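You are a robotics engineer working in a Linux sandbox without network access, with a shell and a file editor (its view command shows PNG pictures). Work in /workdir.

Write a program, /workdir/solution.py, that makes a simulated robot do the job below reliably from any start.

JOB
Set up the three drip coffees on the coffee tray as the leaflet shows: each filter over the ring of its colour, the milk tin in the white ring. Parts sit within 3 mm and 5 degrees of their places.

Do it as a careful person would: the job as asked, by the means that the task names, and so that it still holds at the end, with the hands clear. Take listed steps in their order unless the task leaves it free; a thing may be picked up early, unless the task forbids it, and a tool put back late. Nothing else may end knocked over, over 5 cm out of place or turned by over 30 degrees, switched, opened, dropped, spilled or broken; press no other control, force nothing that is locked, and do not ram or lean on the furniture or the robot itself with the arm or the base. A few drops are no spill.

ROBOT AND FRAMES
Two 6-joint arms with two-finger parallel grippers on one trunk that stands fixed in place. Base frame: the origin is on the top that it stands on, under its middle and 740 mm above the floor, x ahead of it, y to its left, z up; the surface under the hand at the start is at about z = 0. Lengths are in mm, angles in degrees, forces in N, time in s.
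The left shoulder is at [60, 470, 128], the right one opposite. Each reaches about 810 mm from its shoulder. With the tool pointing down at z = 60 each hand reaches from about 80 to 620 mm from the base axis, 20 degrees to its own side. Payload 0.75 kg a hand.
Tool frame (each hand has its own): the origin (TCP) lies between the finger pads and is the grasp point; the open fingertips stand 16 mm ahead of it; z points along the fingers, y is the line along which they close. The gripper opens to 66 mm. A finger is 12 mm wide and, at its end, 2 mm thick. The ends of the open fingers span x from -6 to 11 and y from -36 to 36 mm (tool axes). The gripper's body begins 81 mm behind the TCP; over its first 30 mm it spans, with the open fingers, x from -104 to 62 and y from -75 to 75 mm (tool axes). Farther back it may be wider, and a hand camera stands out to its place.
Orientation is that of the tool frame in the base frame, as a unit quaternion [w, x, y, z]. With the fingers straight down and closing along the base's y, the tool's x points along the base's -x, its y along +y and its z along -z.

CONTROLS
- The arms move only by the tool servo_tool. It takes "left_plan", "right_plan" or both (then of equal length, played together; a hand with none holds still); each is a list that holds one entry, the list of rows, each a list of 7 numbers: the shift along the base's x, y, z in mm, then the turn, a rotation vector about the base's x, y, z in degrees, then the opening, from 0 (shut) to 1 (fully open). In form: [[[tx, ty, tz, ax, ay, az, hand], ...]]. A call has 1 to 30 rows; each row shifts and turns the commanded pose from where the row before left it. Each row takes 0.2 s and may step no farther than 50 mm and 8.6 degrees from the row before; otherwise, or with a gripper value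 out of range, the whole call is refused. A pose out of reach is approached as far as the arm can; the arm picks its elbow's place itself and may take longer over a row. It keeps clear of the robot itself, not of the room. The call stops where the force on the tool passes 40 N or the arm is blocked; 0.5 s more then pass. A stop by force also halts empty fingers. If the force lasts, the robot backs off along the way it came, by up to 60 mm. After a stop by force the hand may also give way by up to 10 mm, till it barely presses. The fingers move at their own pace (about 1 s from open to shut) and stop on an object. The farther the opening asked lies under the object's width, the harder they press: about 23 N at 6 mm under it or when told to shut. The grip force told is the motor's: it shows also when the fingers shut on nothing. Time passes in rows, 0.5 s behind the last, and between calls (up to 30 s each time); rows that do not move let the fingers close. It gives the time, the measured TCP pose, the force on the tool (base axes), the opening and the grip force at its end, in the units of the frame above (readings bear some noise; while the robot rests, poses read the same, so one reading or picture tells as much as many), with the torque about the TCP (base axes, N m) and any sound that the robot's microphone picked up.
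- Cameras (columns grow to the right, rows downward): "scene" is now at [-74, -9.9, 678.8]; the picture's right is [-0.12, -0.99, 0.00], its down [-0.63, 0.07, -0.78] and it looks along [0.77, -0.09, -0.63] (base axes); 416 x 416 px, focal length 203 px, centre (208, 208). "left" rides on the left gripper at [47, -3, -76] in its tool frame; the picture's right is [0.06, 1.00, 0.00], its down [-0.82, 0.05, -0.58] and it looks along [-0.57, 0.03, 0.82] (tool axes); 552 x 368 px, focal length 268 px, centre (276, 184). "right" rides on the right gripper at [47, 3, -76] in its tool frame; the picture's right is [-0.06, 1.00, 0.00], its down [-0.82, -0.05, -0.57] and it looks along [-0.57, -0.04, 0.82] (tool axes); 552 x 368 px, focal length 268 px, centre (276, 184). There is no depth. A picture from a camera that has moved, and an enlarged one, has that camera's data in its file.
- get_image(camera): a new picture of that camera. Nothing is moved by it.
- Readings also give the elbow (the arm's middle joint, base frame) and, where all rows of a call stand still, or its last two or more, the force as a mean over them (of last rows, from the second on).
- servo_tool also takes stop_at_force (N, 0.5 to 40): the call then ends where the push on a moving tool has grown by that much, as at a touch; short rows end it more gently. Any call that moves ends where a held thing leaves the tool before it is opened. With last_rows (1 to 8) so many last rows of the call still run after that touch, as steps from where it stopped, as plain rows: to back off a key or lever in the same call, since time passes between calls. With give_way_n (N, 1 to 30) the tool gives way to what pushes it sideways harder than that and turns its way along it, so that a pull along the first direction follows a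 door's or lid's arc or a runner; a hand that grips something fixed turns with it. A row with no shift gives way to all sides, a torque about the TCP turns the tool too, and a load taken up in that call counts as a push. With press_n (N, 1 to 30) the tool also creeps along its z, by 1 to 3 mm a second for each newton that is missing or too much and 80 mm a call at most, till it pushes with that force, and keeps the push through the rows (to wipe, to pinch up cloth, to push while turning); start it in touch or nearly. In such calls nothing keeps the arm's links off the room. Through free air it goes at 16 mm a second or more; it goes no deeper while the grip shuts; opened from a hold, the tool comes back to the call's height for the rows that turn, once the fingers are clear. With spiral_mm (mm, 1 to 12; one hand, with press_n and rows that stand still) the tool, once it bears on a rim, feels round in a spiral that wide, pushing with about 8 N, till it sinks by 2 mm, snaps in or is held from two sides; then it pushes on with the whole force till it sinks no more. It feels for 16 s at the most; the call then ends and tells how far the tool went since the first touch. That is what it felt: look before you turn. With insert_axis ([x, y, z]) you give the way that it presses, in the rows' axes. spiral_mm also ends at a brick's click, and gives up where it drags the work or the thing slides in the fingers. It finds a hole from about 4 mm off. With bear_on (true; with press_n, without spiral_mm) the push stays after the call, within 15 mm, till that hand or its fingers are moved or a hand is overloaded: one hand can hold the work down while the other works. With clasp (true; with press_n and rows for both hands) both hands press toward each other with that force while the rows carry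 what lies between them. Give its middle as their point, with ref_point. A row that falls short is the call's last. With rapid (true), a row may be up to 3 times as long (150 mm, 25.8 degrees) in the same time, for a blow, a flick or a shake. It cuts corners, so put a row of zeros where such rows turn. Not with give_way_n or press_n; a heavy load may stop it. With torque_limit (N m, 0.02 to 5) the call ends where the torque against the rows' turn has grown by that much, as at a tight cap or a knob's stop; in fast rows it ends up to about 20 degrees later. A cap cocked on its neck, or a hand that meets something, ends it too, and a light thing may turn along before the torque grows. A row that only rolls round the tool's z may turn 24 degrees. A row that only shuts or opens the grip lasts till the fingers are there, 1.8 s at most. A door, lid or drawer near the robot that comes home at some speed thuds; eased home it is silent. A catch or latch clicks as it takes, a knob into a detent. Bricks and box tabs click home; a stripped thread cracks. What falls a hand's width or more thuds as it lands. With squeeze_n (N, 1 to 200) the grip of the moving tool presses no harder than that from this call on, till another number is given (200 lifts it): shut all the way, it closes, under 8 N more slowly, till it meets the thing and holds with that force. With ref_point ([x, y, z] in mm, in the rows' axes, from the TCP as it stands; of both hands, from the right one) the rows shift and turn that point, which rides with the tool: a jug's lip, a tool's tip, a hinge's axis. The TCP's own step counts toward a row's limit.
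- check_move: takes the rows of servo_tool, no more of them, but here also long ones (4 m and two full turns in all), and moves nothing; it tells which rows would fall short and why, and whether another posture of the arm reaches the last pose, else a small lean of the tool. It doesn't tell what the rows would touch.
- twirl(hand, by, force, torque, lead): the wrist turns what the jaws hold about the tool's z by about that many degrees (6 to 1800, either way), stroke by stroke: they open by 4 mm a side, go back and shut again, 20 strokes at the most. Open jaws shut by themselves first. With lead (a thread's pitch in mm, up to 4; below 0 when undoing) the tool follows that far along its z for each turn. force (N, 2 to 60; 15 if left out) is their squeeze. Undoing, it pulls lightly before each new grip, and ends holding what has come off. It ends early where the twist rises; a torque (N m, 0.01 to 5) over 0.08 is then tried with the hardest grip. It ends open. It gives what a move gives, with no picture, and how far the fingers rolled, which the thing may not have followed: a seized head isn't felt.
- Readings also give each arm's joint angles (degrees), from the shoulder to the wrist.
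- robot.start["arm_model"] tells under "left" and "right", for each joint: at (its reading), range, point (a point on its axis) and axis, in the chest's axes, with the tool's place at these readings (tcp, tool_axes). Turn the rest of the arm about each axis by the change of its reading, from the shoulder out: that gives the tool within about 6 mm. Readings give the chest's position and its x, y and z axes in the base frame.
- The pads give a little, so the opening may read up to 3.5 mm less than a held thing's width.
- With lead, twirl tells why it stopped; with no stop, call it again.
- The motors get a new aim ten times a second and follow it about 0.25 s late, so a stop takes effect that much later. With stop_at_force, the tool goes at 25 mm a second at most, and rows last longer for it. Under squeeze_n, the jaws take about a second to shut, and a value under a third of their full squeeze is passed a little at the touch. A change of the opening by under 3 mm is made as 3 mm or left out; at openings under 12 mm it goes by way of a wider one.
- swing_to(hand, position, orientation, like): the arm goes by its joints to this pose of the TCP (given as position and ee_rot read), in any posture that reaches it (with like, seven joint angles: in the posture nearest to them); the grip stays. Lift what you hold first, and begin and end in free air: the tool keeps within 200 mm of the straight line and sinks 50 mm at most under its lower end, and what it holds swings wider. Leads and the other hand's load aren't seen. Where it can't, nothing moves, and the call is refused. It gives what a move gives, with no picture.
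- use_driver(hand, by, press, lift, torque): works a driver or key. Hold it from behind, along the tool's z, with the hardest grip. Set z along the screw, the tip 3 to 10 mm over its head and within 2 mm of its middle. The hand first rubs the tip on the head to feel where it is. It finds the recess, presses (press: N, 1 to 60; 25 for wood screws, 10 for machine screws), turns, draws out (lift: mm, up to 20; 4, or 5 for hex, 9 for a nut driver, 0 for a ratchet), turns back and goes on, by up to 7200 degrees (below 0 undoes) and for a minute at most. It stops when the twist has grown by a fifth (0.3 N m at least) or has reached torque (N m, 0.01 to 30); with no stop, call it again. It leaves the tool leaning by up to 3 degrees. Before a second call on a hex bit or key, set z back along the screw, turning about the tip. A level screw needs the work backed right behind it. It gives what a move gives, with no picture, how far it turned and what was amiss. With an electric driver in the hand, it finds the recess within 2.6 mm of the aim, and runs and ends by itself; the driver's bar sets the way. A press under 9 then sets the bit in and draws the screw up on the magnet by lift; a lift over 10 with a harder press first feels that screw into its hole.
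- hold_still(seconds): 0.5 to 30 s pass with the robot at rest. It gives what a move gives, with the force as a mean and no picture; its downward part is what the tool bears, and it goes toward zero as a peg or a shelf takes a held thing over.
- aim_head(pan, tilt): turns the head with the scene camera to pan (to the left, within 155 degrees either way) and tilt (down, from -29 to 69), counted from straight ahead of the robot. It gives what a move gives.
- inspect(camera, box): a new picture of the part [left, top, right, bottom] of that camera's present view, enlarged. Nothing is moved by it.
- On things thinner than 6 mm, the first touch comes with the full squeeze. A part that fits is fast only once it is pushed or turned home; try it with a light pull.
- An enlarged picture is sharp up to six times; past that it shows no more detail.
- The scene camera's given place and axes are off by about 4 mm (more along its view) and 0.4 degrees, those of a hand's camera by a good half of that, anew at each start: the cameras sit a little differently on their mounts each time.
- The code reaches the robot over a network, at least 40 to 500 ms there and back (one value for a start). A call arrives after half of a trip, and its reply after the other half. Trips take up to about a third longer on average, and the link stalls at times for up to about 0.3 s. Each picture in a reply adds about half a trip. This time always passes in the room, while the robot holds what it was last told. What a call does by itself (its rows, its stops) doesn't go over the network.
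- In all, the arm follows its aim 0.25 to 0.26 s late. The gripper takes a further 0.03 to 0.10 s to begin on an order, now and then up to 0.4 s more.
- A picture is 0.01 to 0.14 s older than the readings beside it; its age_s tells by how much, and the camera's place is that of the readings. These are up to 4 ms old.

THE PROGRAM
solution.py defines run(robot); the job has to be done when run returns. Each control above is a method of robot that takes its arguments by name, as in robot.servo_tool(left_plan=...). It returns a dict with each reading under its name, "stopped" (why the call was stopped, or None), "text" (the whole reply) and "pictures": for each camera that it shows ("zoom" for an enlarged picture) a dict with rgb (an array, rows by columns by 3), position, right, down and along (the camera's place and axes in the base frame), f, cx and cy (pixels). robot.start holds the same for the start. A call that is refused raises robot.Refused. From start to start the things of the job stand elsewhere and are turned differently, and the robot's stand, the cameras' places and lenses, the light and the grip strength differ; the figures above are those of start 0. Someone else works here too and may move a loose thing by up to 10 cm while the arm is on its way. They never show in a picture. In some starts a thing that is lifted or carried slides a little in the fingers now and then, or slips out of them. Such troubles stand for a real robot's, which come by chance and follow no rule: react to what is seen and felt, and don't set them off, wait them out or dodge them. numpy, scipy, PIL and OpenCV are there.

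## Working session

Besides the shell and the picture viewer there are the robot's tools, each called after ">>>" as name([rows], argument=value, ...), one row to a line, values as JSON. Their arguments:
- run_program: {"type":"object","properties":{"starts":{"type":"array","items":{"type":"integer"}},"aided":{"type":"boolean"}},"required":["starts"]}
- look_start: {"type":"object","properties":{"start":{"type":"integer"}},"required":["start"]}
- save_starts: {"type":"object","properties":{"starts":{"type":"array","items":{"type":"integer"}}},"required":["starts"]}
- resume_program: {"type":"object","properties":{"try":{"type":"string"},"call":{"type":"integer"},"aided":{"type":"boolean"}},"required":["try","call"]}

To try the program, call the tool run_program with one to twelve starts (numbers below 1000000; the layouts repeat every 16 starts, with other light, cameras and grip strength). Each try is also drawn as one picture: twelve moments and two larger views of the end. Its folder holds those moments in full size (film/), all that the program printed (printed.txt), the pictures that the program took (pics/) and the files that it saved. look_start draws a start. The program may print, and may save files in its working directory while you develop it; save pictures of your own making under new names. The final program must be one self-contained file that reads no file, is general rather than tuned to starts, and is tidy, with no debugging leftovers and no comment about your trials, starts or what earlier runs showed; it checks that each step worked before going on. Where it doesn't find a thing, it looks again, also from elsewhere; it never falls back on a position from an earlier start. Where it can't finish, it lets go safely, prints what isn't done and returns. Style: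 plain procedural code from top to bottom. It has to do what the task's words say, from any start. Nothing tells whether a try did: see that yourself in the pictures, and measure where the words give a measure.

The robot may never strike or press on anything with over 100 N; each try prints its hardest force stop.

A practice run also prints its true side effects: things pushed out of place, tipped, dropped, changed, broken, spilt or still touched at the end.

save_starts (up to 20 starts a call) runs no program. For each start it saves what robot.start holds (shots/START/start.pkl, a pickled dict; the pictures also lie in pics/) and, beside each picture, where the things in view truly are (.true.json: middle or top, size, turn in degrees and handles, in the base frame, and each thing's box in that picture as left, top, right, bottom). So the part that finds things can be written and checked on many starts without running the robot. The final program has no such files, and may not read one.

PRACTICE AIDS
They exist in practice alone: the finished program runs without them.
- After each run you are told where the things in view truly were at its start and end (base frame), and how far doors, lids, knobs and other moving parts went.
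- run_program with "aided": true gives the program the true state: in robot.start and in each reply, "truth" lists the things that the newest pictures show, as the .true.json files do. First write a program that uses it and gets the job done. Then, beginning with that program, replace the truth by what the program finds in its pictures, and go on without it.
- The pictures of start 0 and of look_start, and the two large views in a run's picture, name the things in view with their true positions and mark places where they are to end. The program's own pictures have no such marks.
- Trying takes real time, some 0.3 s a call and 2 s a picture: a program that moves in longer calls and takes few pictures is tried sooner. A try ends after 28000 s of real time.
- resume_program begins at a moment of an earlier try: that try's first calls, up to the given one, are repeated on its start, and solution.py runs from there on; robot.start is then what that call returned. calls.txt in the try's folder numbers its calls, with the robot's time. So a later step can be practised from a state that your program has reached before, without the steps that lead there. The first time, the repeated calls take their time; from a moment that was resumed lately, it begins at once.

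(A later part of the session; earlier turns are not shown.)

```bash
cd /workdir && cat src/d_*.py src/e_*.py
```

```text
# ---------------------------------------------------------------- the arm's geometry

HANDS = ("left", "right")
SHOULDER = {"left": np.array([60.0, 470, 128.1]), "right": np.array([60.0, -470, 128.1])}
UPPER_ARM, FOREARM, WRIST = 305.85, 300.0, 199.8
ELBOW_OFFSET = 11.23 * DEG
LOWEST = np.array([-170, -95, 13, -120, 14, -160]) * DEG
HIGHEST = np.array([170, 66, 165, 120, 120, 160]) * DEG
FULL_OPENING = 66.0
HOME = {"left": np.array([300.0, 430, 300]), "right": np.array([300.0, -470, 300])}


def pointing(azimuth, lean):
    """The tool's axes with the fingers leaning from straight down toward the azimuth."""
    return about_z(azimuth) @ about_y(np.pi - lean)


def forward(hand, q):
    """The tool's position and axes, and each joint's axis and a point on it."""
    heading = about_z(q[0])
    elbow = SHOULDER[hand] + heading @ about_y(q[1] + ELBOW_OFFSET)[:, 2] * UPPER_ARM
    forearm = heading @ about_y(q[1] + q[2])
    wrist = elbow + forearm[:, 2] * FOREARM
    rolled = forearm @ about_z(q[3])
    axes = rolled @ about_y(q[4]) @ about_z(q[5])
    joint_axes = np.array([UP, heading[:, 1], heading[:, 1], forearm[:, 2], rolled[:, 1], axes[:, 2]])
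    joint_points = np.array([SHOULDER[hand], SHOULDER[hand], elbow, wrist, wrist, wrist])
    return wrist + axes[:, 2] * WRIST, axes, joint_axes, joint_points


def inverse(hand, position, axes):
    """The joint angles for a pose of the tool, and the reach that is left over."""
    wrist = position - WRIST * axes[:, 2] - SHOULDER[hand]
    heading, out = np.arctan2(wrist[1], wrist[0]), np.hypot(wrist[0], wrist[1])
    span = np.hypot(out, wrist[2])
    cosine = (span ** 2 - UPPER_ARM ** 2 - FOREARM ** 2) / (2 * UPPER_ARM * FOREARM)
    bend = np.arccos(np.clip(cosine, -1, 1))
    raised = np.arctan2(out, wrist[2]) - np.arctan2(FOREARM * np.sin(bend),
                                                    UPPER_ARM + FOREARM * np.cos(bend))
    m = (about_z(heading) @ about_y(raised + bend)).T @ axes
    q = [heading, raised - ELBOW_OFFSET, bend + ELBOW_OFFSET, np.arctan2(m[1, 2], m[0, 2]),
         np.arccos(np.clip(m[2, 2], -1, 1)), np.arctan2(m[2, 1], -m[2, 0])]
    return np.array(q), UPPER_ARM + FOREARM - span


def reach_left(hand, pose):
    """How much farther the arm could stretch at this pose; below zero if it can't take it."""
    q, left_over = inverse(hand, *pose)
    return left_over if (q > LOWEST).all() and (q < HIGHEST).all() else min(left_over, -1)


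def leaned(hand, pose, spare):
    """The pose, leaning outward as much more as it takes to leave that reach to spare."""
    position, axes = pose
    for _ in range(12):
        q, left_over = inverse(hand, position, axes)
        if left_over > spare:
            break
        axes = turn(about_z(q[0])[:, 1] * (left_over - spare - 0.5) / WRIST) @ axes
    return position, axes


def gravity_torques(hand, q):
    """What the arm's weight asks of each joint, in N m."""
    _, axes, joint_axes, points = forward(hand, q)
    masses = [((points[1] + points[2]) / 2, 0.8), ((points[2] + points[3]) / 2, 0.75),
              (points[3] + 70 * axes[:, 2], 0.8)]
    return np.array([sum(mass * np.cross(UP, middle - points[joint]) @ joint_axes[joint]
                         for middle, mass in masses[first:]) * 9.81e-3
                     for joint, first in enumerate((0, 0, 1, 2, 2, 2))])


def slab(*levels):
    """The corners of a convex block from levels (z, x from, x to, y from, y to)."""
    return np.array([[x, y, z] for z, x0, x1, y0, y1 in levels
                     for x in (x0, x1) for y in (y0, y1)], float)


def planes_of(corners):
    return np.unique(np.round(ConvexHull(corners).equations, 5), axis=0)


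def skin_of(corners, spacing):
    """Points on the side faces and the two ends of a slab."""
    levels = corners.reshape(-1, 2, 2, 3)
    points = []
    for upper, lower in zip(levels, levels[1:]):
        count = int(np.abs(upper - lower).max() / spacing) + 2
        for share in np.linspace(0, 1, count):
            low, high = (upper + share * (lower - upper))[[0, 1], [0, 1]]
            xs, ys = (np.linspace(low[k], high[k], int((high - low)[k] / spacing) + 2) for k in (0, 1))
            points += [[x, y, low[2]] for x in xs for y in ys
                       if share in (0, 1) or x in xs[[0, -1]] or y in ys[[0, -1]]]
    return np.array(points)


# The gripper in its tool frame. The finger is given with its pad at y = 0.
FINGER = slab((16.5, -3, 7.5, 0, 2.5), (-15, -14, 19, 0, 14), (-46, -26, 30, 0, 22),
              (-70, -20, 24, 0, 22))
GRIPPER = [slab((-68, -22, 22, -77, 77), (-95, -22, 22, -77, 77)),
           slab((-92, -46, 22, -22, 22), (-215, -46, 32, -32, 32)),
           slab((-85, -128, -45, -28, 28), (-132, -128, -45, -28, 28)),
           slab((-71, 20, 50, -12, 12), (-83, 20, 60, -12, 12), (-93, 20, 60, -12, 12))]
FINGER_PLANES = planes_of(FINGER)
GRIPPER_PLANES = [planes_of(corners) for corners in GRIPPER]
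FINGER_SKIN = np.vstack([skin_of(FINGER[:8], 6), skin_of(FINGER[4:], 16)])
GRIPPER_SKIN = np.vstack([skin_of(corners, 20) for corners in GRIPPER])
PAD = np.array([[x, 0, 16.5 - depth] for depth in np.arange(0, 20, 0.5)
                for x in np.linspace(-3 - depth / 3, 7.5 + depth / 3, int(21 + depth * 4 / 3))])
# The edges of the open fingers that the hand's camera sees against the background.
FINGER_LINES = np.array([[[7.1, -33, 16.7], [-2.7, -33, 16.3]], [[-3.4, -33, 7.6], [-11.6, -33, -40.5]],
                         [[8.4, -40.3, 10.2], [19.5, -37, -21.9]], [[7.1, 33, 16.7], [-2.8, 33, 16.4]],
                         [[-3.4, 33, 7.6], [-11.6, 33, -40.5]], [[8.3, 40.6, 10.5], [17.4, 38.7, -16.6]]])


def placed_planes(planes, position, axes, margin=0):
    normals = planes[:, :3] @ axes.T
    return np.c_[normals, planes[:, 3] - normals @ position - margin]


def gripper_blocks(pose, opening, margin, with_body):
    """The gripper as convex blocks in the base frame, to tell what it hides."""
    finger = FINGER_PLANES - np.outer(FINGER_PLANES[:, 1] * opening / 2, [0, 0, 0, 1])
    blocks = [finger, finger * [1, -1, 1, 1]] + (GRIPPER_PLANES if with_body else [])
    return [placed_planes(planes, *pose, margin) for planes in blocks]


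# ---------------------------------------------------------------- finding things

COLOURS = ("teal", "gold", "red")
HUES = {"red": 0, "gold": 45, "teal": 182}
PAINTED = {"plate": (34, 8), "chamber": (28.4, 52), "lid": (21, 12), "ring": (28.7, 12),
           "disc": (14, 3), "tin": (14, 52), "glass": (27, 45)}
COUNT = {"tin": 1, "glass": 3, "plate": 3, "chamber": 3, "disc": 3, "lid": 3}
FOOT = 24.0
MAT_FROM, MAT_TO, MAT_TOP = np.array([-139.5, -399]), np.array([178.5, 399]), 8.0
TRAY_HALF, TRAY_TOP, RING_OFFSET = 102.5, 22.0, 52.0
WORK_AREA = np.array([[270.0, -600], [720, 430]])
WIDER_AREA = np.array([[190.0, -640], [790, 520]])


def stitched(whole, tiles):
    """Enlarged pictures of one view as one picture, each as bright as the whole view."""
    f = tiles[0]["f"]
    corner = np.min([[-tile["cx"], -tile["cy"]] for tile in tiles], 0)
    size = np.max([tile["rgb"].shape[1::-1] - np.array([tile["cx"], tile["cy"]])
                   for tile in tiles], 0) - corner
    size = tuple(int(side) for side in size)
    total, weights = 0, 1e-6
    for tile in tiles:
        height, width = tile["rgb"].shape[:2]
        scale = f / whole["f"]
        left, top = np.rint([whole["cx"] - tile["cx"] / scale, whole["cy"] - tile["cy"] / scale])
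        crop = whole["rgb"][int(top):int(top + height / scale), int(left):int(left + width / scale)]
        levels = np.linspace(5, 95, 5)
        toned = np.interp(tile["rgb"], np.r_[0, np.percentile(tile["rgb"], levels), 256],
                          np.r_[0, np.percentile(crop, levels), 256]).astype(np.float32)
        rows, columns = np.arange(height), np.arange(width)
        feather = np.outer(np.minimum(rows, rows[::-1]) + 0.1,
                           np.minimum(columns, columns[::-1]) + 0.1).astype(np.float32)
        shift = np.c_[np.eye(2), -np.array([tile["cx"], tile["cy"]]) - corner]
        weight = cv2.warpAffine(feather, shift, size)[..., None]
        total = total + weight * cv2.warpAffine(toned, shift, size, borderMode=cv2.BORDER_REPLICATE)
        weights = weights + weight
    return dict(tiles[0], rgb=np.uint8(np.minimum(total / weights + 0.5, 255)),
                cx=-corner[0], cy=-corner[1])


def head_tiles(robot, world, corners, side):
    """Enlarged pictures from the head that hold all the given points, each so many pixels wide."""
    pixels = project(world["head"], corners)
    low, high = pixels.min(0), pixels.max(0)
    counts = np.ceil((high - low) / (side - 2)).astype(int)
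    stride = np.minimum(side - 2, (high - low - side).clip(0) / np.maximum(counts - 1, 1))
    last = np.array(world["head"]["rgb"].shape[1::-1]) - side
    tiles = []
    for cell in np.ndindex(*counts):
        first = (low + high - side) / 2 + stride * (np.array(cell) - (counts - 1) / 2)
        left, top = (int(v) for v in np.clip(first, 0, last))
        reply = robot.inspect(camera="scene", box=[left, top, left + side, top + side])
        tiles.append(reply["pictures"]["zoom"])
    return tiles


def head_view(world, picture):
    return dict(view_of(picture), p=world["head"]["p"], R=world["head"]["R"])


def box_corners(low, high):
    return np.array(list(itertools.product(*zip(low, high))), float)


def tints_of(view, part, parts):
    """How strongly the part's painted face shows each of the colours."""
    r, z = PAINTED[part["kind"]]
    a = np.linspace(0, 2 * np.pi, 40, endpoint=False)
    points = np.c_[r * np.cos(a), r * np.sin(a), np.full(40, z)] @ part["R"].T + part["p"]
    points = points[inside(view, project(view, points), 1)]
    points = points[~hidden_by_robot(view, points)]
    points = points[~hidden_by_parts(points, view["p"], [part] + parts)]
    if len(points) < 3:
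        return dict.fromkeys(HUES, 0)
    column, row = np.rint(project(view, points)).astype(int).T
    hue, saturation, _ = cv2.cvtColor(view["tones"][row, column][None], cv2.COLOR_RGB2HSV)[0].T
    apart = {colour: (hue - middle + 180) % 360 - 180 for colour, middle in HUES.items()}
    return {colour: np.percentile(saturation * np.exp(-(apart[colour] / 30) ** 2), 60)
            for colour in HUES}


def paint_of(view, part, parts):
    """The part's colour, or None if it is grey or clear."""
    tints = tints_of(view, part, parts)
    colour = max(tints, key=tints.get)
    return colour if tints[colour] > 0.3 else None


def beyond_mat(mat, places):
    """For each place (x, y), the way to it from the nearest point of the mat."""
    local = (places - mat["p"][:2]) @ mat["R"][:2, :2]
    return (local - np.clip(local, MAT_FROM, MAT_TO)) @ mat["R"][:2, :2].T


def depth_in_mat(mat, place):
    """How far inside the mat's edge a place lies; less than zero outside."""
    local = (place[:2] - mat["p"][:2]) @ mat["R"][:2, :2]
    return min((local - MAT_FROM).min(), (MAT_TO - local).min())


def on_tray(world, places):
    """For each place (x, y), whether it is on the tray, and whether a foot there is on a ring."""
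    local = np.abs((places - world["tray"]["p"][:2]) @ world["tray"]["R"][:2, :2])
    from_ring = np.linalg.norm(local - RING_OFFSET, axis=1)
    on = local.max(1) < TRAY_HALF
    return on, on & (from_ring > 4) & (from_ring < RADIUS["ring"] + FOOT)


def resting(world, places):
    """How an upright part rests at each place: on the tray, the mat, its edge or the table."""
    beyond = beyond_mat(world["mat"], places)
    gap = np.linalg.norm(beyond, axis=1)
    tilt = np.where((gap > 0) & (gap < FOOT), np.arcsin(MAT_TOP / (FOOT + gap)), 0)
    on, on_ring = on_tray(world, places)
    height = np.where(on, TRAY_TOP + 8 * on_ring, np.where(gap > 0, FOOT * np.sin(tilt), MAT_TOP))
    hinge = unit(np.c_[-beyond[:, 1], beyond[:, 0], np.zeros(len(gap))])
    return np.c_[places, height], turn(hinge * tilt[:, None])


def scan(view, kind, area, poses_at, parts, step=2.0):
    """How well a part's outline fits at each place of a grid over the area."""
    xs, ys = np.arange(area[0][0], area[1][0], step), np.arange(area[0][1], area[1][1], step)
    grid = np.stack(np.meshgrid(xs, ys, indexing="ij"), -1)
    scores = np.zeros(grid.shape[:2], np.float32)
    span = int(70 / step)
    for i, j in itertools.product(range(0, len(xs), span), range(0, len(ys), span)):
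        block = grid[i:i + span, j:j + span]
        positions, rotations = poses_at(block.reshape(-1, 2))
        sample = new_part(kind, None, positions.mean(0), rotations[len(rotations) // 2])
        points, tangents = outline(sample, view["p"], 4.0)
        seen = ~hidden_by_parts(points, view["p"], [sample] + parts)
        if seen.sum() < 10:
            continue
        _, normals = pixels_and_normals(view, points[seen], tangents[seen])
        local = (points[seen] - sample["p"]) @ sample["R"]
        pixels = project(view, local @ rotations.transpose(0, 2, 1) + positions[:, None])
        scores[i:i + span, j:j + span] = edge_score(view, pixels, normals, 1.5).reshape(
            block.shape[:2])
    return grid, scores


def peaks(grid, scores, count):
    """The places of the best local maxima."""
    top = np.argwhere((scores == cv2.dilate(scores, np.ones((11, 11)))) & (scores > 0))
    top = top[np.argsort(-scores[tuple(top.T)])[:count]]
    return grid[tuple(top.T)]


def rests_level(world, part):
    depth = depth_in_mat(world["mat"], part["p"])
    on_ring = on_tray(world, part["p"][None, :2])[1][0]
    return part["R"][2, 2] > np.cos(4 * DEG) and (depth > 4 or depth < -FOOT - 3) and not on_ring


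def freedom(world, part):
    """The unknown for a part at rest: it keeps its height and stays level where it must."""
    if rests_level(world, part):
        return loose([part], [5, 5, 0.2], [0.1, 0.1, 3], part["p"])
    return loose([part], [5, 5, 1.5], [4, 4, 3], part["p"])


def tilts_and_shifts(shift, shifts, degrees, tilts):
    steps = np.diag([shift, shift, 0, degrees * DEG, degrees * DEG, 0])
    return twist_grid((steps[0], shifts), (steps[1], shifts), (steps[3], tilts), (steps[4], tilts))


def settle(view, world, part, parts):
    """Fits a part that was roughly found, and returns the share of its outline that fits."""
    if not rests_level(world, part):
        points, tangents = visible_outline(view, part, parts)
        if len(points) > 10:
            pivot = points.mean(0)
            twist, _ = best_twist(view, points, tangents, tilts_and_shifts(1.5, 2, 3, 4), pivot)
            shift_body(part, twist, pivot)
    share, count = fit([(view, part)], [freedom(world, part)], parts, (4, 3, 2, 1.5))[0]
    return share * min(1, count / 40)


def turn_handles(view, part, parts):
    """Turns a chamber about its axis till its black handles lie where the picture shows them."""
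    part["handles"] = False
    angles = np.arange(0, 180, 2) * DEG
    knob = np.array([[side * out, across, HANDLE_HEIGHT + up] for side in (1, -1)
                     for out in (31, 35, 39) for across, up in ((0, 5), (4, 2), (-4, 2), (0, -2))])
    points = np.vstack([knob @ (part["R"] @ about_z(angle)).T + part["p"] for angle in angles])
    pixels = project(view, points)
    seen = (inside(view, pixels, 1) & ~hidden_by_parts(points, view["p"], [part] + parts)
            & ~hidden_by_robot(view, points))
    if seen.mean() < 0.3:
        return
    column, row = np.rint(pixels[seen]).astype(int).T
    tones = view["tones"][row, column]
    light = np.percentile(tones.max(1), 70)
    black = np.exp(-(np.ptp(tones, axis=1) / (0.12 * light)) ** 2 - (tones.max(1) / (0.6 * light)) ** 2)
    votes = np.zeros(len(points))
    votes[seen] = black - 0.15
    votes = votes.reshape(len(angles), -1).sum(1)
    votes = sum(np.roll(votes, shift) for shift in range(-3, 4))
    part["R"], part["handles"] = part["R"] @ about_z(angles[votes.argmax()]), True


def middle_of(part):
    return part["p"] + part["R"][:, 2] * HEIGHT[part["kind"]] / 2


def claims_same_place(view, part, other):
    """Whether two finds overlap in the room, or show as one thing in the picture."""
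    if np.linalg.norm((middle_of(part) - middle_of(other))[:2]) < 40:
        return True
    tops = [each["p"] + each["R"][:, 2] * SHAPES[each["kind"]]["rims"][0][1] for each in (part, other)]
    rays = unit(np.array(tops) - view["p"])
    return np.linalg.norm(rays[0] - rays[1]) * np.linalg.norm(tops[0] - view["p"]) < 14


def find_parts(view, world, wanted, area, known):
    """Finds upright parts, given as (kind, colour), that are not among the known ones."""
    wanted, found, candidates = list(wanted), [], []
    for kind in {kind for kind, _ in wanted}:
        grid, scores = scan(view, kind, area, lambda places: resting(world, places), known)
        guesses = [new_part(kind, None, position, rotation)
                   for position, rotation in zip(*resting(world, peaks(grid, scores, 40)))]
        candidates += [part for part in guesses
                       if not any(claims_same_place(view, part, other) for other in known)][:14]
    stale = candidates
    while wanted and candidates:
        for part in stale:
            part["share"] = settle(view, world, part, known + found)
            part["share"] -= 0.1 * sum(other["kind"] == part["kind"] and claims_same_place(view, part, other)
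                                       for other in world["lost"])
            part["colour"] = paint_of(view, part, known + found)
            if part["kind"] == "glass" and part["colour"] == "teal":
                part["colour"], part["share"] = None, 0.8 * part["share"]
        fitting = [part for part in candidates if (part["kind"], part["colour"]) in wanted]
        best = max(fitting, key=lambda part: part["share"], default=None)
        if best is None or best["share"] < 0.42:
            break
        found.append(best)
        wanted.remove((best["kind"], best["colour"]))
        candidates = [part for part in candidates if not claims_same_place(view, part, best)
                      and any(part["kind"] == kind for kind, _ in wanted)]
        stale = [part for part in candidates if np.linalg.norm(part["p"] - best["p"]) < 130]
    for part in found:
        if part["kind"] == "chamber":
            turn_handles(view, part, [other for other in known + found if other is not part])
    return found


def level_at(height):
    return lambda places: (np.c_[places, np.full(len(places), height)],
                           np.tile(np.eye(3), (len(places), 1, 1)))


def find_rings(view, parts):
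    """The tray's four rings by colour, and the tray's middle and axes; None if unclear."""
    grid, scores = scan(view, "ring", [[330, -330], [660, 280]], level_at(TRAY_TOP), parts)
    corners = box_corners([-RING_OFFSET] * 2, [RING_OFFSET] * 2)
    best = (-np.inf,)
    for yaw in np.arange(-45, 45, 1.5) * DEG:
        offsets = corners @ about_z(yaw)[:2, :2].T
        total = sum(cv2.warpAffine(scores, np.c_[np.eye(2), -offset[::-1] / 2], scores.shape[::-1])
                    for offset in offsets)
        best = max(best, (total.max(), yaw, total.argmax()))
    tray = new_part("tray", None, [*grid.reshape(-1, 2)[best[2]], TRAY_TOP], about_z(best[1]))
    rings = [new_part("ring", None, tray["p"] + tray["R"][:, :2] @ corner) for corner in corners]
    body = loose(rings + [tray], [5, 5, 0.1], [0.05, 0.05, 3], tray["p"])
    support = fit([(view, ring) for ring in rings], [body], parts, (5, 4, 3, 2))
    if np.mean([share for share, _ in support]) < 0.35:
        return None
    tints = [tints_of(view, ring, parts) for ring in rings]
    colours = max(itertools.permutations(COLOURS + ("white",)),
                  key=lambda order: sum(tint.get(colour, 0) for tint, colour in zip(tints, order)))
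    for ring, colour in zip(rings, colours):
        ring["colour"] = colour
    return dict(zip(colours, rings)), tray


def find_mat(view, tray):
    """The mat, which lies under the tray."""
    mat = new_part("mat", None, [*tray["p"][:2], MAT_TOP], tray["R"])
    corners = np.c_[box_corners(MAT_FROM, MAT_TO), np.zeros(4)]
    mat["lines"] = corners[[[0, 1], [1, 3], [3, 2], [2, 0]]]
    steps = np.diag([1, 1, 0, 0, 0, 0.25 * DEG])
    twists = twist_grid((steps[0], 8), (steps[1], 8), (steps[5], 8))
    twist, _ = best_twist(view, *visible_outline(view, mat, []), twists, mat["p"], 1.5)
    shift_body(mat, twist, mat["p"])
    return mat


def find_leaflet(whole):
    """The leaflet's stand as a block, found by the outline of its foot."""
    foot = new_part("stand", None, [200, -30, 0])
    corners = np.c_[box_corners([-95, -210], [95, 210]), np.zeros(4)]
    foot["lines"] = corners[[[0, 1], [1, 3], [3, 2], [2, 0]]]
    steps = np.diag([3, 3, 0, 0, 0, 1.5 * DEG])
    twists = twist_grid((steps[0], 12), (steps[1], 55), (steps[5], 8))
    twist, _ = best_twist(whole, *visible_outline(whole, foot, []), twists, foot["p"])
    shift_body(foot, twist, foot["p"])
    wedge = slab((0, -100, 105, -215, 215), (272, -75, -40, -215, 215))
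    return placed_planes(planes_of(wedge), foot["p"], foot["R"])


def refine_head(view, world, with_mat):
    """Corrects the head camera's height and tilt, by the things that lie level."""
    fixed = list(world["rings"].values()) + [world["mat"]] * with_mat
    unknowns = [loose([view], [0.1, 0.1, 6], [0.5, 0.5, 0.01], world["tray"]["p"]),
                loose(list(world["rings"].values()) + [world["tray"]], [5, 5, 0.05],
                      [0.02, 0.02, 2], world["tray"]["p"]),
                loose([world["mat"]], [5, 5, 0.05], [0.02, 0.02, 2], world["mat"]["p"])]
    unknowns += [freedom(world, part) for part in world["parts"]]
    fit([(view, part) for part in fixed + world["parts"]], unknowns, world["parts"],
        (5, 4, 3, 2, 2, 1.5, 1.5))
    world["head"].update(p=view["p"], R=view["R"])


def all_wanted():
    return [(kind, colour) for kind, count in COUNT.items()
            for colour in (COLOURS if kind in ("plate", "chamber", "lid") else [None] * count)]
```

```bash
cd /workdir && cat src/f_*.py
```

```text
# ---------------------------------------------------------------- planning

# For each kind: how low the fingertips go on it, the top and the width of what they
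# pinch, and how far the fingers open to take it and to let it go.
GRIPS = {"glass": (65, 80, 57.5, 66, 66), "tin": (35, 52, 50, 66, 62),
         "plate": (10, 17, 56, 66, 66), "chamber": (47, 62, 57, 66, 66),
         "disc": (23.5, 32, 12.8, 34, 18), "lid": (18, 29, 15, 36, 28)}
# For each kind: what it sits in, its height over that part's underside, how deep it dips
# in, and how far from that part's middle it may be aimed.
SEATS = {"tin": ("ring", 0, 12, 0), "glass": ("ring", 0, 12, 0), "plate": ("glass", 73.5, 6.5, 1.5),
         "chamber": ("plate", 8.5, 8.5, 0.9), "disc": ("chamber", 22, 40, 0.5),
         "lid": ("chamber", 56, 6, 0.7)}
STEPS = [("tin", "glass"), ("plate",), ("chamber",), ("disc",), ("lid",)]
LEANS = np.array([0, 8, 14, 19, 24, 28, 32, 36, 40, 44, 48, 52, 56, 60, 64, 68]) * DEG
SWERVES = np.arange(-96, 97, 12) * DEG
BACK_OFF, LIFT, HOVER = 50.0, 16.0, 10.0
SPARE_REACH, AMPLE_ROOM = 7.0, 16.0
EXTRA_MOVE, AWKWARD = 3.0, 12.0


def distance_map(profile):
    """The distance from a part over (height + 100, radius), at two cells a millimetre."""
    free = np.ones((560, 280), np.uint8)
    cv2.fillPoly(free, [np.int32(np.rint(np.array(profile) * 2 + [0, 200]))], 0)
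    return cv2.distanceTransform(free, cv2.DIST_L2, cv2.DIST_MASK_PRECISE) / 2


DISTANCES = {kind: distance_map(shape["solid"]) for kind, shape in SHAPES.items()}


def clearance(points, margins, parts, blocks=()):
    """For each row of points, the least distance to the parts and blocks, less the margins."""
    shape, points = points.shape[:2], points.reshape(-1, 3)
    margins = np.tile(margins, shape[0])
    gaps = margins + AMPLE_ROOM
    for planes in blocks:
        gaps = np.minimum(gaps, (planes[:, :3] @ points.T + planes[:, 3:]).max(0))
    beyond = np.sum(points ** 2, 1) - (gaps.clip(0) + 52) ** 2
    for part in parts:
        middle = middle_of(part)
        near = np.flatnonzero(beyond + middle @ middle < points @ (2 * middle))
        for kind, origin, axes in pieces_of(part) if len(near) else []:
            local = (points[near] - origin) @ axes
            row = np.clip(2 * local[:, 2] + 200.5, 0, 559).astype(int)
            column = np.minimum(2 * np.hypot(local[:, 0], local[:, 1]) + 0.5, 279).astype(int)
            gaps[near] = np.minimum(gaps[near], DISTANCES[kind][row, column])
    return (gaps - margins).reshape(shape).min(1)


def ground_of(world):
    """The table, the mat and the tray, as blocks."""
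    mat = slab(*[(z, MAT_FROM[0], MAT_TO[0], MAT_FROM[1], MAT_TO[1]) for z in (0, -50)])
    tray = slab(*[(z, -TRAY_HALF, TRAY_HALF, -TRAY_HALF, TRAY_HALF) for z in (0, -50)])
    return [np.array([[0, 0, 1.0, 0]])] + [
        placed_planes(planes_of(corners), world[name]["p"], world[name]["R"])
        for name, corners in (("mat", mat), ("tray", tray))]


def skin_of_part(part):
    """Points all over a part, in its own frame."""
    around = np.linspace(0, 2 * np.pi, 16, endpoint=False)
    points = []
    for kind, origin, axes in pieces_of(dict(part, p=np.zeros(3), R=np.eye(3))):
        profile = np.array(SHAPES[kind]["solid"], float)
        for r, z in np.vstack([profile, (profile[1:] + profile[:-1]) / 2]):
            points.append(np.c_[r * np.cos(around), r * np.sin(around), np.full(16, z)] @ axes.T + origin)
    return np.vstack(points)


def robot_points(hand, poses, opening, load=None):
    """Points on the arm and its load at each pose, and the room that each point needs."""
    load = np.zeros((0, 3)) if load is None else load
    finger = FINGER_SKIN + [0, opening / 2, 0]
    finger_margin = 1 + np.clip(-10 - FINGER_SKIN[:, 2], 0, 50) / 10
    tool = np.vstack([finger, finger * [1, -1, 1], GRIPPER_SKIN, load])
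    margins = np.r_[finger_margin, finger_margin, np.full(len(GRIPPER_SKIN), 7.0), np.zeros(len(load)),
                    np.full(10, 18.0), np.linspace(52, 36, 10)]
    shares = np.linspace(0, 1, 10)[:, None]
    points = []
    for position, axes in poses:
        q, _ = inverse(hand, position, axes)
        beam = about_z(q[0]) @ about_y(q[1])[:, 2] * UPPER_ARM
        shoulder, elbow, wrist = forward(hand, q)[3][1:4]
        points.append(np.vstack([tool @ axes.T + position, shoulder + (0.3 + 0.7 * shares) * beam,
                                 elbow + shares * (wrist - elbow)]))
    return np.array(points), margins


def heading_of(hand, position):
    return np.arctan2(position[1] - SHOULDER[hand][1], position[0] - SHOULDER[hand][0])


def yaw_of(axes):
    return np.arctan2(axes[1, 0], axes[0, 0])


def aligning(start, end):
    """The least turn that takes one direction to another."""
    hinge = np.cross(start, end)
    return turn(unit(hinge) * np.arctan2(np.linalg.norm(hinge), start @ end))


def shifted(pose, shift):
    return pose[0] + shift, pose[1]


def backed_off(pose, distance):
    return shifted(pose, -distance * pose[1][:, 2])


def gripping(part, lean, azimuth):
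    """The tool's pose that pinches the part in the middle of the pads."""
    low, top = GRIPS[part["kind"]][:2]
    pad = PAD @ pointing(0, lean).T
    height = low - pad[:, 2].min()
    ahead = pad[pad[:, 2] + height < top, 0].mean()
    frame = aligning(UP, part["R"][:, 2]) @ about_z(azimuth)
    return part["p"] + frame @ [-ahead, 0, height], frame @ pointing(0, lean)


def hold_of(pose, part):
    """The part's place and axes in the tool's frame."""
    return (part["p"] - pose[0]) @ pose[1], pose[1].T @ part["R"]


def pose_cost(hand, pose, rise, opening, touching, others, world):
    """How awkward it is to work at this pose, from above and from behind; None if it can't be."""
    poses = [backed_off(pose, share * BACK_OFF) for share in (0, 0.2, 0.5, 1)] + [shifted(pose, rise * UP)]
    reach = min(reach_left(hand, poses[k]) for k in (4, 0, 3))
    if reach < SPARE_REACH:
        return None
    points, margins = robot_points(hand, poses, opening)
    if clearance(points[:3], margins, touching, world["ground"]).min() < 0:
        return None
    room = clearance(points, margins, others, [world["leaflet"]]).min()
    if room < 2:
        return None
    return max(0, 14 - room) ** 2 / 15 + max(0, 25 - reach) ** 2 / 50


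def setting_down(goal, lean, azimuth):
    """The part as it is let go at the goal.

    Leaning fingers reach less deep into a chamber, and a flat part that is held very
    much from the side meets the mat with its far edge first.
    """
    if goal["kind"] == "disc" and goal.get("seat"):
        return dict(goal, p=goal["p"] + UP * np.interp(lean / DEG, [14, 24, 44, 56], [0, 2.5, 9, 13]))
    if goal.get("seat") or HEIGHT[goal["kind"]] > 40:
        return goal
    tipped = max(0, lean - 52 * DEG)
    return dict(goal, p=goal["p"] + UP * FOOT * np.sin(tipped),
                R=turn(about_z(azimuth)[:, 1] * tipped) @ goal["R"])


def depth_of(part):
    """How deep a part dips into what it sits in."""
    return SEATS[part["kind"]][2] if part.get("seat") else 0


def likeness(move, hand, lean, take):
    """One for the same grip as in that move, falling to zero for a quite different one."""
    apart = np.hypot(lean - move["lean"], (take - move["take"]) / 2)
    return (hand == move["hand"]) * np.exp(-(apart / (12 * DEG)) ** 2)


def moves_for(world, part, goal, others, hands=HANDS):
    """The ways for one hand to take the part to the goal, from the easiest on."""
    kind, seat = part["kind"], goal.get("seat")
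    _, _, _, wide, release = GRIPS[kind]
    over = goal["p"][2] + HOVER + depth_of(goal)
    near_goal = [other for other in others if other is not seat]
    costs, guesses, ready = {}, [], []
    for hand in hands:
        farthest = max(np.linalg.norm((body["p"] - SHOULDER[hand])[:2]) for body in (part, goal))
        first, second = heading_of(hand, part["p"]), heading_of(hand, goal["p"])
        for lean, swerve in itertools.product(LEANS, SWERVES):
            if farthest > 600 + 215 * np.sin(lean + np.arccos(min(1, part["R"][2, 2]))):
                continue
            fall = setting_down(goal, lean, 0)["p"][2] - goal["p"][2]
            if kind == "chamber":
                turned = first + swerve + yaw_of(goal["R"]) - yaw_of(part["R"]) - second
                last_swerves = [(turned + np.pi / 2) % np.pi - np.pi / 2]
            else:
                last_swerves = SWERVES[3:-3]
            for last in last_swerves:
                effort = (8 + 10 * lean ** 2) * lean ** 2 + 2.5 * swerve ** 2 + 6 * last ** 2
                effort += fall + 8 * sum(likeness(move, hand, lean, first + swerve)
                                         for move in part.get("failed", []))
                guesses.append((effort, hand, lean, first + swerve, second + last))
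    for effort, hand, lean, take, put in sorted(guesses) + [(np.inf,) + (None,) * 4]:
        ready.sort(key=lambda move: move["cost"])
        while ready and ready[0]["cost"] <= effort:
            yield ready.pop(0)
        if hand is None:
            break
        landed = setting_down(goal, lean, put)
        rise = over - landed["p"][2]
        if ("put", hand, lean, put) not in costs:
            costs["put", hand, lean, put] = pose_cost(
                hand, gripping(landed, lean, put), rise, release,
                [landed] + [seat] * (seat is not None), near_goal, world)
        if costs["put", hand, lean, put] is None:
            continue
        if ("take", hand, lean, take) not in costs:
            under = [other for other in others if other is part.get("seat")]
            costs["take", hand, lean, take] = pose_cost(
                hand, gripping(part, lean, take), LIFT + depth_of(part), wide, [part] + under,
                [other for other in others if other is not part.get("seat")], world)
        if costs["take", hand, lean, take] is not None:
            cost = effort + costs["put", hand, lean, put] + costs["take", hand, lean, take]
            ready.append({"cost": cost, "hand": hand, "lean": lean, "take": take, "put": put,
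                          "part": part, "goal": landed, "rise": rise})


def poses_between(hand, start, end, shares):
    """Poses on the straight way; the tool turns the way that the wrist can follow."""
    first, last = heading_of(hand, start[0]), heading_of(hand, end[0])
    relative = about_z(-first) @ start[1]
    twist = turn_of(about_z(-last) @ end[1] @ relative.T)
    return [(start[0] + share * (end[0] - start[0]),
             about_z(first + share * (last - first)) @ turn(share * twist) @ relative)
            for share in shares]


def distance_between(start, end):
    """The way from pose to pose, with a degree of turn counted as four millimetres."""
    return max(np.linalg.norm(end[0] - start[0]),
               4 * np.linalg.norm(turn_of(end[1] @ start[1].T)) / DEG)


def raised(hand, pose, height, drawn_in):
    """The pose lifted to a height, and drawn in as far as it must be to stay in reach."""
    inward = -about_z(heading_of(hand, pose[0]))[:, 0]
    pose = shifted(pose, max(0, height - pose[0][2]) * UP + drawn_in * inward)
    for _ in range(12):
        missing = SPARE_REACH - inverse(hand, *pose)[1]
        if missing <= 0:
            break
        pose = shifted(pose, (missing + 2) * inward)
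    return pose


def route(world, hand, start, end, opening, obstacles, load=None):
    """The corners of a low way from pose to pose that keeps clear of things, or None."""
    blocks = world["ground"] + [world["leaflet"]]
    ends = clearance(*robot_points(hand, [start, end], opening, load), obstacles, blocks)
    for wanted, drawn_in, height in itertools.product((14, 7), (0, 60), range(30, 330, 20)):
        if height < min(start[0][2], end[0][2]) - 20:
            continue
        corners = [start, raised(hand, start, height, drawn_in), raised(hand, end, height, drawn_in), end]
        poses = [pose for a, b in zip(corners, corners[1:]) for pose in poses_between(
            hand, a, b, np.linspace(0, 1, int(distance_between(a, b) / 14) + 2)[1:])]
        if min(reach_left(hand, pose) for pose in poses) < min(4, reach_left(hand, start)):
            continue
        places = np.array([pose[0] for pose in poses])
        needed = np.minimum(ends[0] - 1 + 0.25 * np.linalg.norm(places - start[0], axis=1),
                            ends[1] - 1 + 0.25 * np.linalg.norm(places - end[0], axis=1))
        room = clearance(*robot_points(hand, poses, opening, load), obstacles, blocks)
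        if (room >= np.minimum(needed, wanted)).all():
            return corners[1:]
    return None


def load_of(part, hold):
    return skin_of_part(part) @ hold[1].T + hold[0]


def can_carry(world, move, others):
    """Whether there is a way from the lifted part to the place over its goal."""
    taking = gripping(move["part"], move["lean"], move["take"])
    putting = gripping(move["goal"], move["lean"], move["put"])
    load = load_of(move["part"], hold_of(taking, move["part"]))
    return route(world, move["hand"], shifted(taking, (LIFT + depth_of(move["part"])) * UP),
                 shifted(putting, move["rise"] * UP), GRIPS[move["part"]["kind"]][2], others, load) is not None


def best_move(world, part, goal, others, hands=HANDS):
    for move in itertools.islice(moves_for(world, part, goal, others, hands), 0, 24, 3):
        if can_carry(world, move, others):
            return move
    return None


def placed_part(world, kind, ring):
    """The part of this kind that is set up over the ring, or the ring itself."""
    if kind == "ring":
        return world["rings"][ring]
    return next((part for part in world["parts"]
                 if part["kind"] == kind and part.get("ring") == ring), None)


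def rings_for(kind):
    return ("white",) if kind == "tin" else COLOURS


def goal_of(world, kind, ring):
    """Where a part of this kind belongs over the ring, by what stands there so far."""
    below, height, _, play = SEATS[kind]
    seat = placed_part(world, below, ring) or goal_of(world, below, ring)
    inward = (world["rings"][ring]["p"] - seat["p"]) * [1, 1, 0]
    place = seat["p"] + height * UP + unit(inward) * min(play, np.linalg.norm(inward))
    goal = new_part(kind, None, place, world["tray"]["R"] @ about_z(np.pi / 2))
    return dict(goal, seat=seat, ring=ring, handles=True)


def open_goals(world, kinds):
    return [goal_of(world, kind, ring) for kind in kinds for ring in rings_for(kind)
            if placed_part(world, kind, ring) is None]


def standing(world, but=None):
    return [part for part in world["parts"] + list(world["rings"].values()) if part is not but]


def foreseen(world, part, goal):
    """What will stand around when the part's turn comes, at the most."""
    step = next(k for k, kinds in enumerate(STEPS) if part["kind"] in kinds)
    earlier = sum(STEPS[:step], ())
    staying = [other for other in standing(world, part)
               if other["kind"] not in earlier or other.get("ring")]
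    coming = [other for other in open_goals(world, earlier + STEPS[step])
              if other["ring"] != goal["ring"] or other["kind"] not in (goal["kind"], goal["seat"]["kind"])]
    return staying + coming


def later_cost(world, part, goal, hands=HANDS):
    """The cost of taking the part straight to its goal when its turn comes."""
    move = best_move(world, part, goal, foreseen(world, part, goal), hands)
    return np.inf if move is None else move["cost"]


def known_cost(world, part, goal):
    costs = part.setdefault("costs", {})
    if goal["ring"] not in costs:
        costs[goal["ring"]] = later_cost(world, part, goal)
    return costs[goal["ring"]]


def pairings(world, kind):
    """The loose parts of a kind, each with its goal and the cost of taking it straight there."""
    parts = [part for part in world["parts"] if part["kind"] == kind and not part.get("ring")]
    goals = open_goals(world, [kind])
    costs = {(i, j): known_cost(world, part, goal) for i, part in enumerate(parts)
             for j, goal in enumerate(goals) if part["colour"] in (None, goal["ring"])}
    orders = [list(enumerate(order)) for order in itertools.permutations(range(len(goals)), len(parts))]
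    best = min((order for order in orders if all(pair in costs for pair in order)), default=[],
               key=lambda order: sum(min(costs[i, j], 30) + 0.002 * np.linalg.norm(
                   parts[i]["p"] - goals[j]["p"]) for i, j in order))
    return [(parts[i], goals[j], costs[i, j]) for i, j in sorted(best, key=lambda pair: pair[1])]


def room_at(world, part, spot):
    """The free room around the part if it stood at the spot."""
    size = 40 if part["kind"] == "chamber" else RADIUS[part["kind"]]
    return min(np.linalg.norm((spot - middle_of(other))[:2]) - RADIUS[other["kind"]]
               for other in world["parts"] + [dict(part, p=np.full(3, 1e4))] if other is not part) - size


def free_spots(world, part):
    """Level places on the mat with room around them, each with the room that it has."""
    mat, tray = world["mat"], world["tray"]
    spots = []
    for x, y in itertools.product(np.arange(MAT_FROM[0] + FOOT + 8, MAT_TO[0] - FOOT - 6, 18),
                                  np.arange(MAT_FROM[1] + FOOT + 8, MAT_TO[1] - FOOT - 6, 18)):
        spot = mat["p"] + mat["R"] @ [x, y, 0]
        off_tray = np.maximum(np.abs((spot - tray["p"]) @ tray["R"])[:2] - TRAY_HALF, 0)
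        room = min(np.linalg.norm(off_tray) - RADIUS[part["kind"]], room_at(world, part, spot))
        if room > 8:
            spots.append((spot, room))
    return spots


def stretch(hand, place):
    """A rough cost of working that far from the shoulder."""
    return (max(0, np.linalg.norm((place - SHOULDER[hand])[:2]) - 540) / 70) ** 2


def stop_at(part, spot, hand, goal):
    """The part as it should stand at a spot for this hand to take it on to the goal."""
    swing = heading_of(hand, spot) - heading_of(hand, goal["p"])
    return dict(part, p=np.array(spot), R=about_z(swing) @ goal["R"], seat=None, ring=None)


def parking_move(world, part, goal):
    """A move to a spot on the mat from which the part can later be taken to its goal."""
    guesses = [(min(stretch(first, part["p"]) + stretch(first, spot) for first in HANDS)
                + 2 * stretch(second, spot) + 2 * stretch(second, goal["p"])
                + max(0, 35 - room) / 6 + np.linalg.norm(spot - part["p"]) / 300, second, tuple(spot), room)
               for spot, room in free_spots(world, part) for second in HANDS]
    tried, found = [], []
    for _, second, spot, room in sorted(guesses):
        if len(tried) == 14 or len(found) == 3:
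            break
        if any(hand == second and np.hypot(spot[0] - x, spot[1] - y) < 40 for hand, x, y, _ in tried):
            continue
        tried.append((second, *spot))
        stop = stop_at(part, spot, second, goal)
        move = best_move(world, part, stop, standing(world, part))
        then = dict(world, parts=[stop] + [other for other in world["parts"] if other is not part])
        if move and (onward := later_cost(then, stop, goal, [second])) < np.inf:
            found.append(dict(move, cost=move["cost"] + max(0, 25 - room) / 6 + EXTRA_MOVE + onward))
    return min(found, key=lambda move: move["cost"], default=None)


def passing_move(world, part, goal):
    """A move to a spot that both hands reach, from which the other hand can park the part."""
    spots = sorted(free_spots(world, part), key=lambda pair: max(0, 35 - pair[1]) / 6 + sum(
        stretch(hand, pair[0]) for hand in HANDS))
    spots = [spot for spot, _ in spots[:9:4]]
    if room_at(world, part, world["tray"]["p"]) > 20:
        spots.insert(0, world["tray"]["p"])
    second = min(HANDS, key=lambda hand: stretch(hand, goal["p"]))
    for spot in spots:
        stop = stop_at(part, spot, second, goal)
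        move = best_move(world, part, stop, standing(world, part))
        then = dict(world, parts=[stop] + [other for other in world["parts"] if other is not part])
        if move and (onward := parking_move(then, stop, goal)):
            return dict(move, cost=move["cost"] + EXTRA_MOVE + onward["cost"])
    return None


def fetching_move(world, part, goal, cost):
    """A first move that makes the part's way to its goal cheaper than the given cost, or None."""
    best = None
    for search in (parking_move, passing_move):
        move = search(world, part, goal) if cost > AWKWARD else None
        if move and move["cost"] < cost:
            best, cost = move, move["cost"]
    return best


def clearing_move(world, part):
    """A move that takes one of the part's neighbours to a roomy spot farther from it."""
    neighbours = sorted((other for other in world["parts"] if other is not part and not other.get("ring")),
                        key=lambda other: np.linalg.norm(other["p"] - part["p"]))
    for other in neighbours[:3]:
        apart = np.linalg.norm(other["p"] - part["p"])
        spots = sorted((pair for pair in free_spots(world, other)
                        if np.linalg.norm(pair[0] - part["p"]) > apart + 50),
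                       key=lambda pair: np.linalg.norm(pair[0] - other["p"]) / 40 - min(pair[1], 35) / 4)
        for spot, _ in spots[:12:4] if apart < 160 else []:
            stop = dict(other, p=spot, R=about_z(yaw_of(other["R"])), seat=None, ring=None)
            if move := best_move(world, other, stop, standing(world, other)):
                return move
    return None


def next_move(world):
    """The next move: setting a part right, fetching one that lies badly, or the leaflet's next part."""
    for part in world["parts"]:
        if part.pop("again", False):
            goal = goal_of(world, part["kind"], part["ring"])
            if move := best_move(world, part, goal, standing(world, part)):
                return move
    kinds = next((kinds for kinds in STEPS if open_goals(world, kinds)), None)
    if kinds is None:
        return None
    pairs = [pair for step in STEPS for kind in step for pair in pairings(world, kind)]
    for part, goal, _ in pairs:
        if part["p"][2] > TRAY_TOP - 5 and (move := parking_move(world, part, goal)):
            return move
    for part, goal, cost in pairs:
        if "weighed" not in part["costs"]:
            if move := fetching_move(world, part, goal, cost):
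                return move
            part["costs"]["weighed"] = True
    due = [(part, goal) for part, goal, _ in pairs if part["kind"] in kinds]
    for part, goal in due:
        if move := best_move(world, part, goal, standing(world, part)):
            return move
    for part, goal in due:
        if move := fetching_move(world, part, goal, np.inf) or clearing_move(world, part):
            return move
    return None
```

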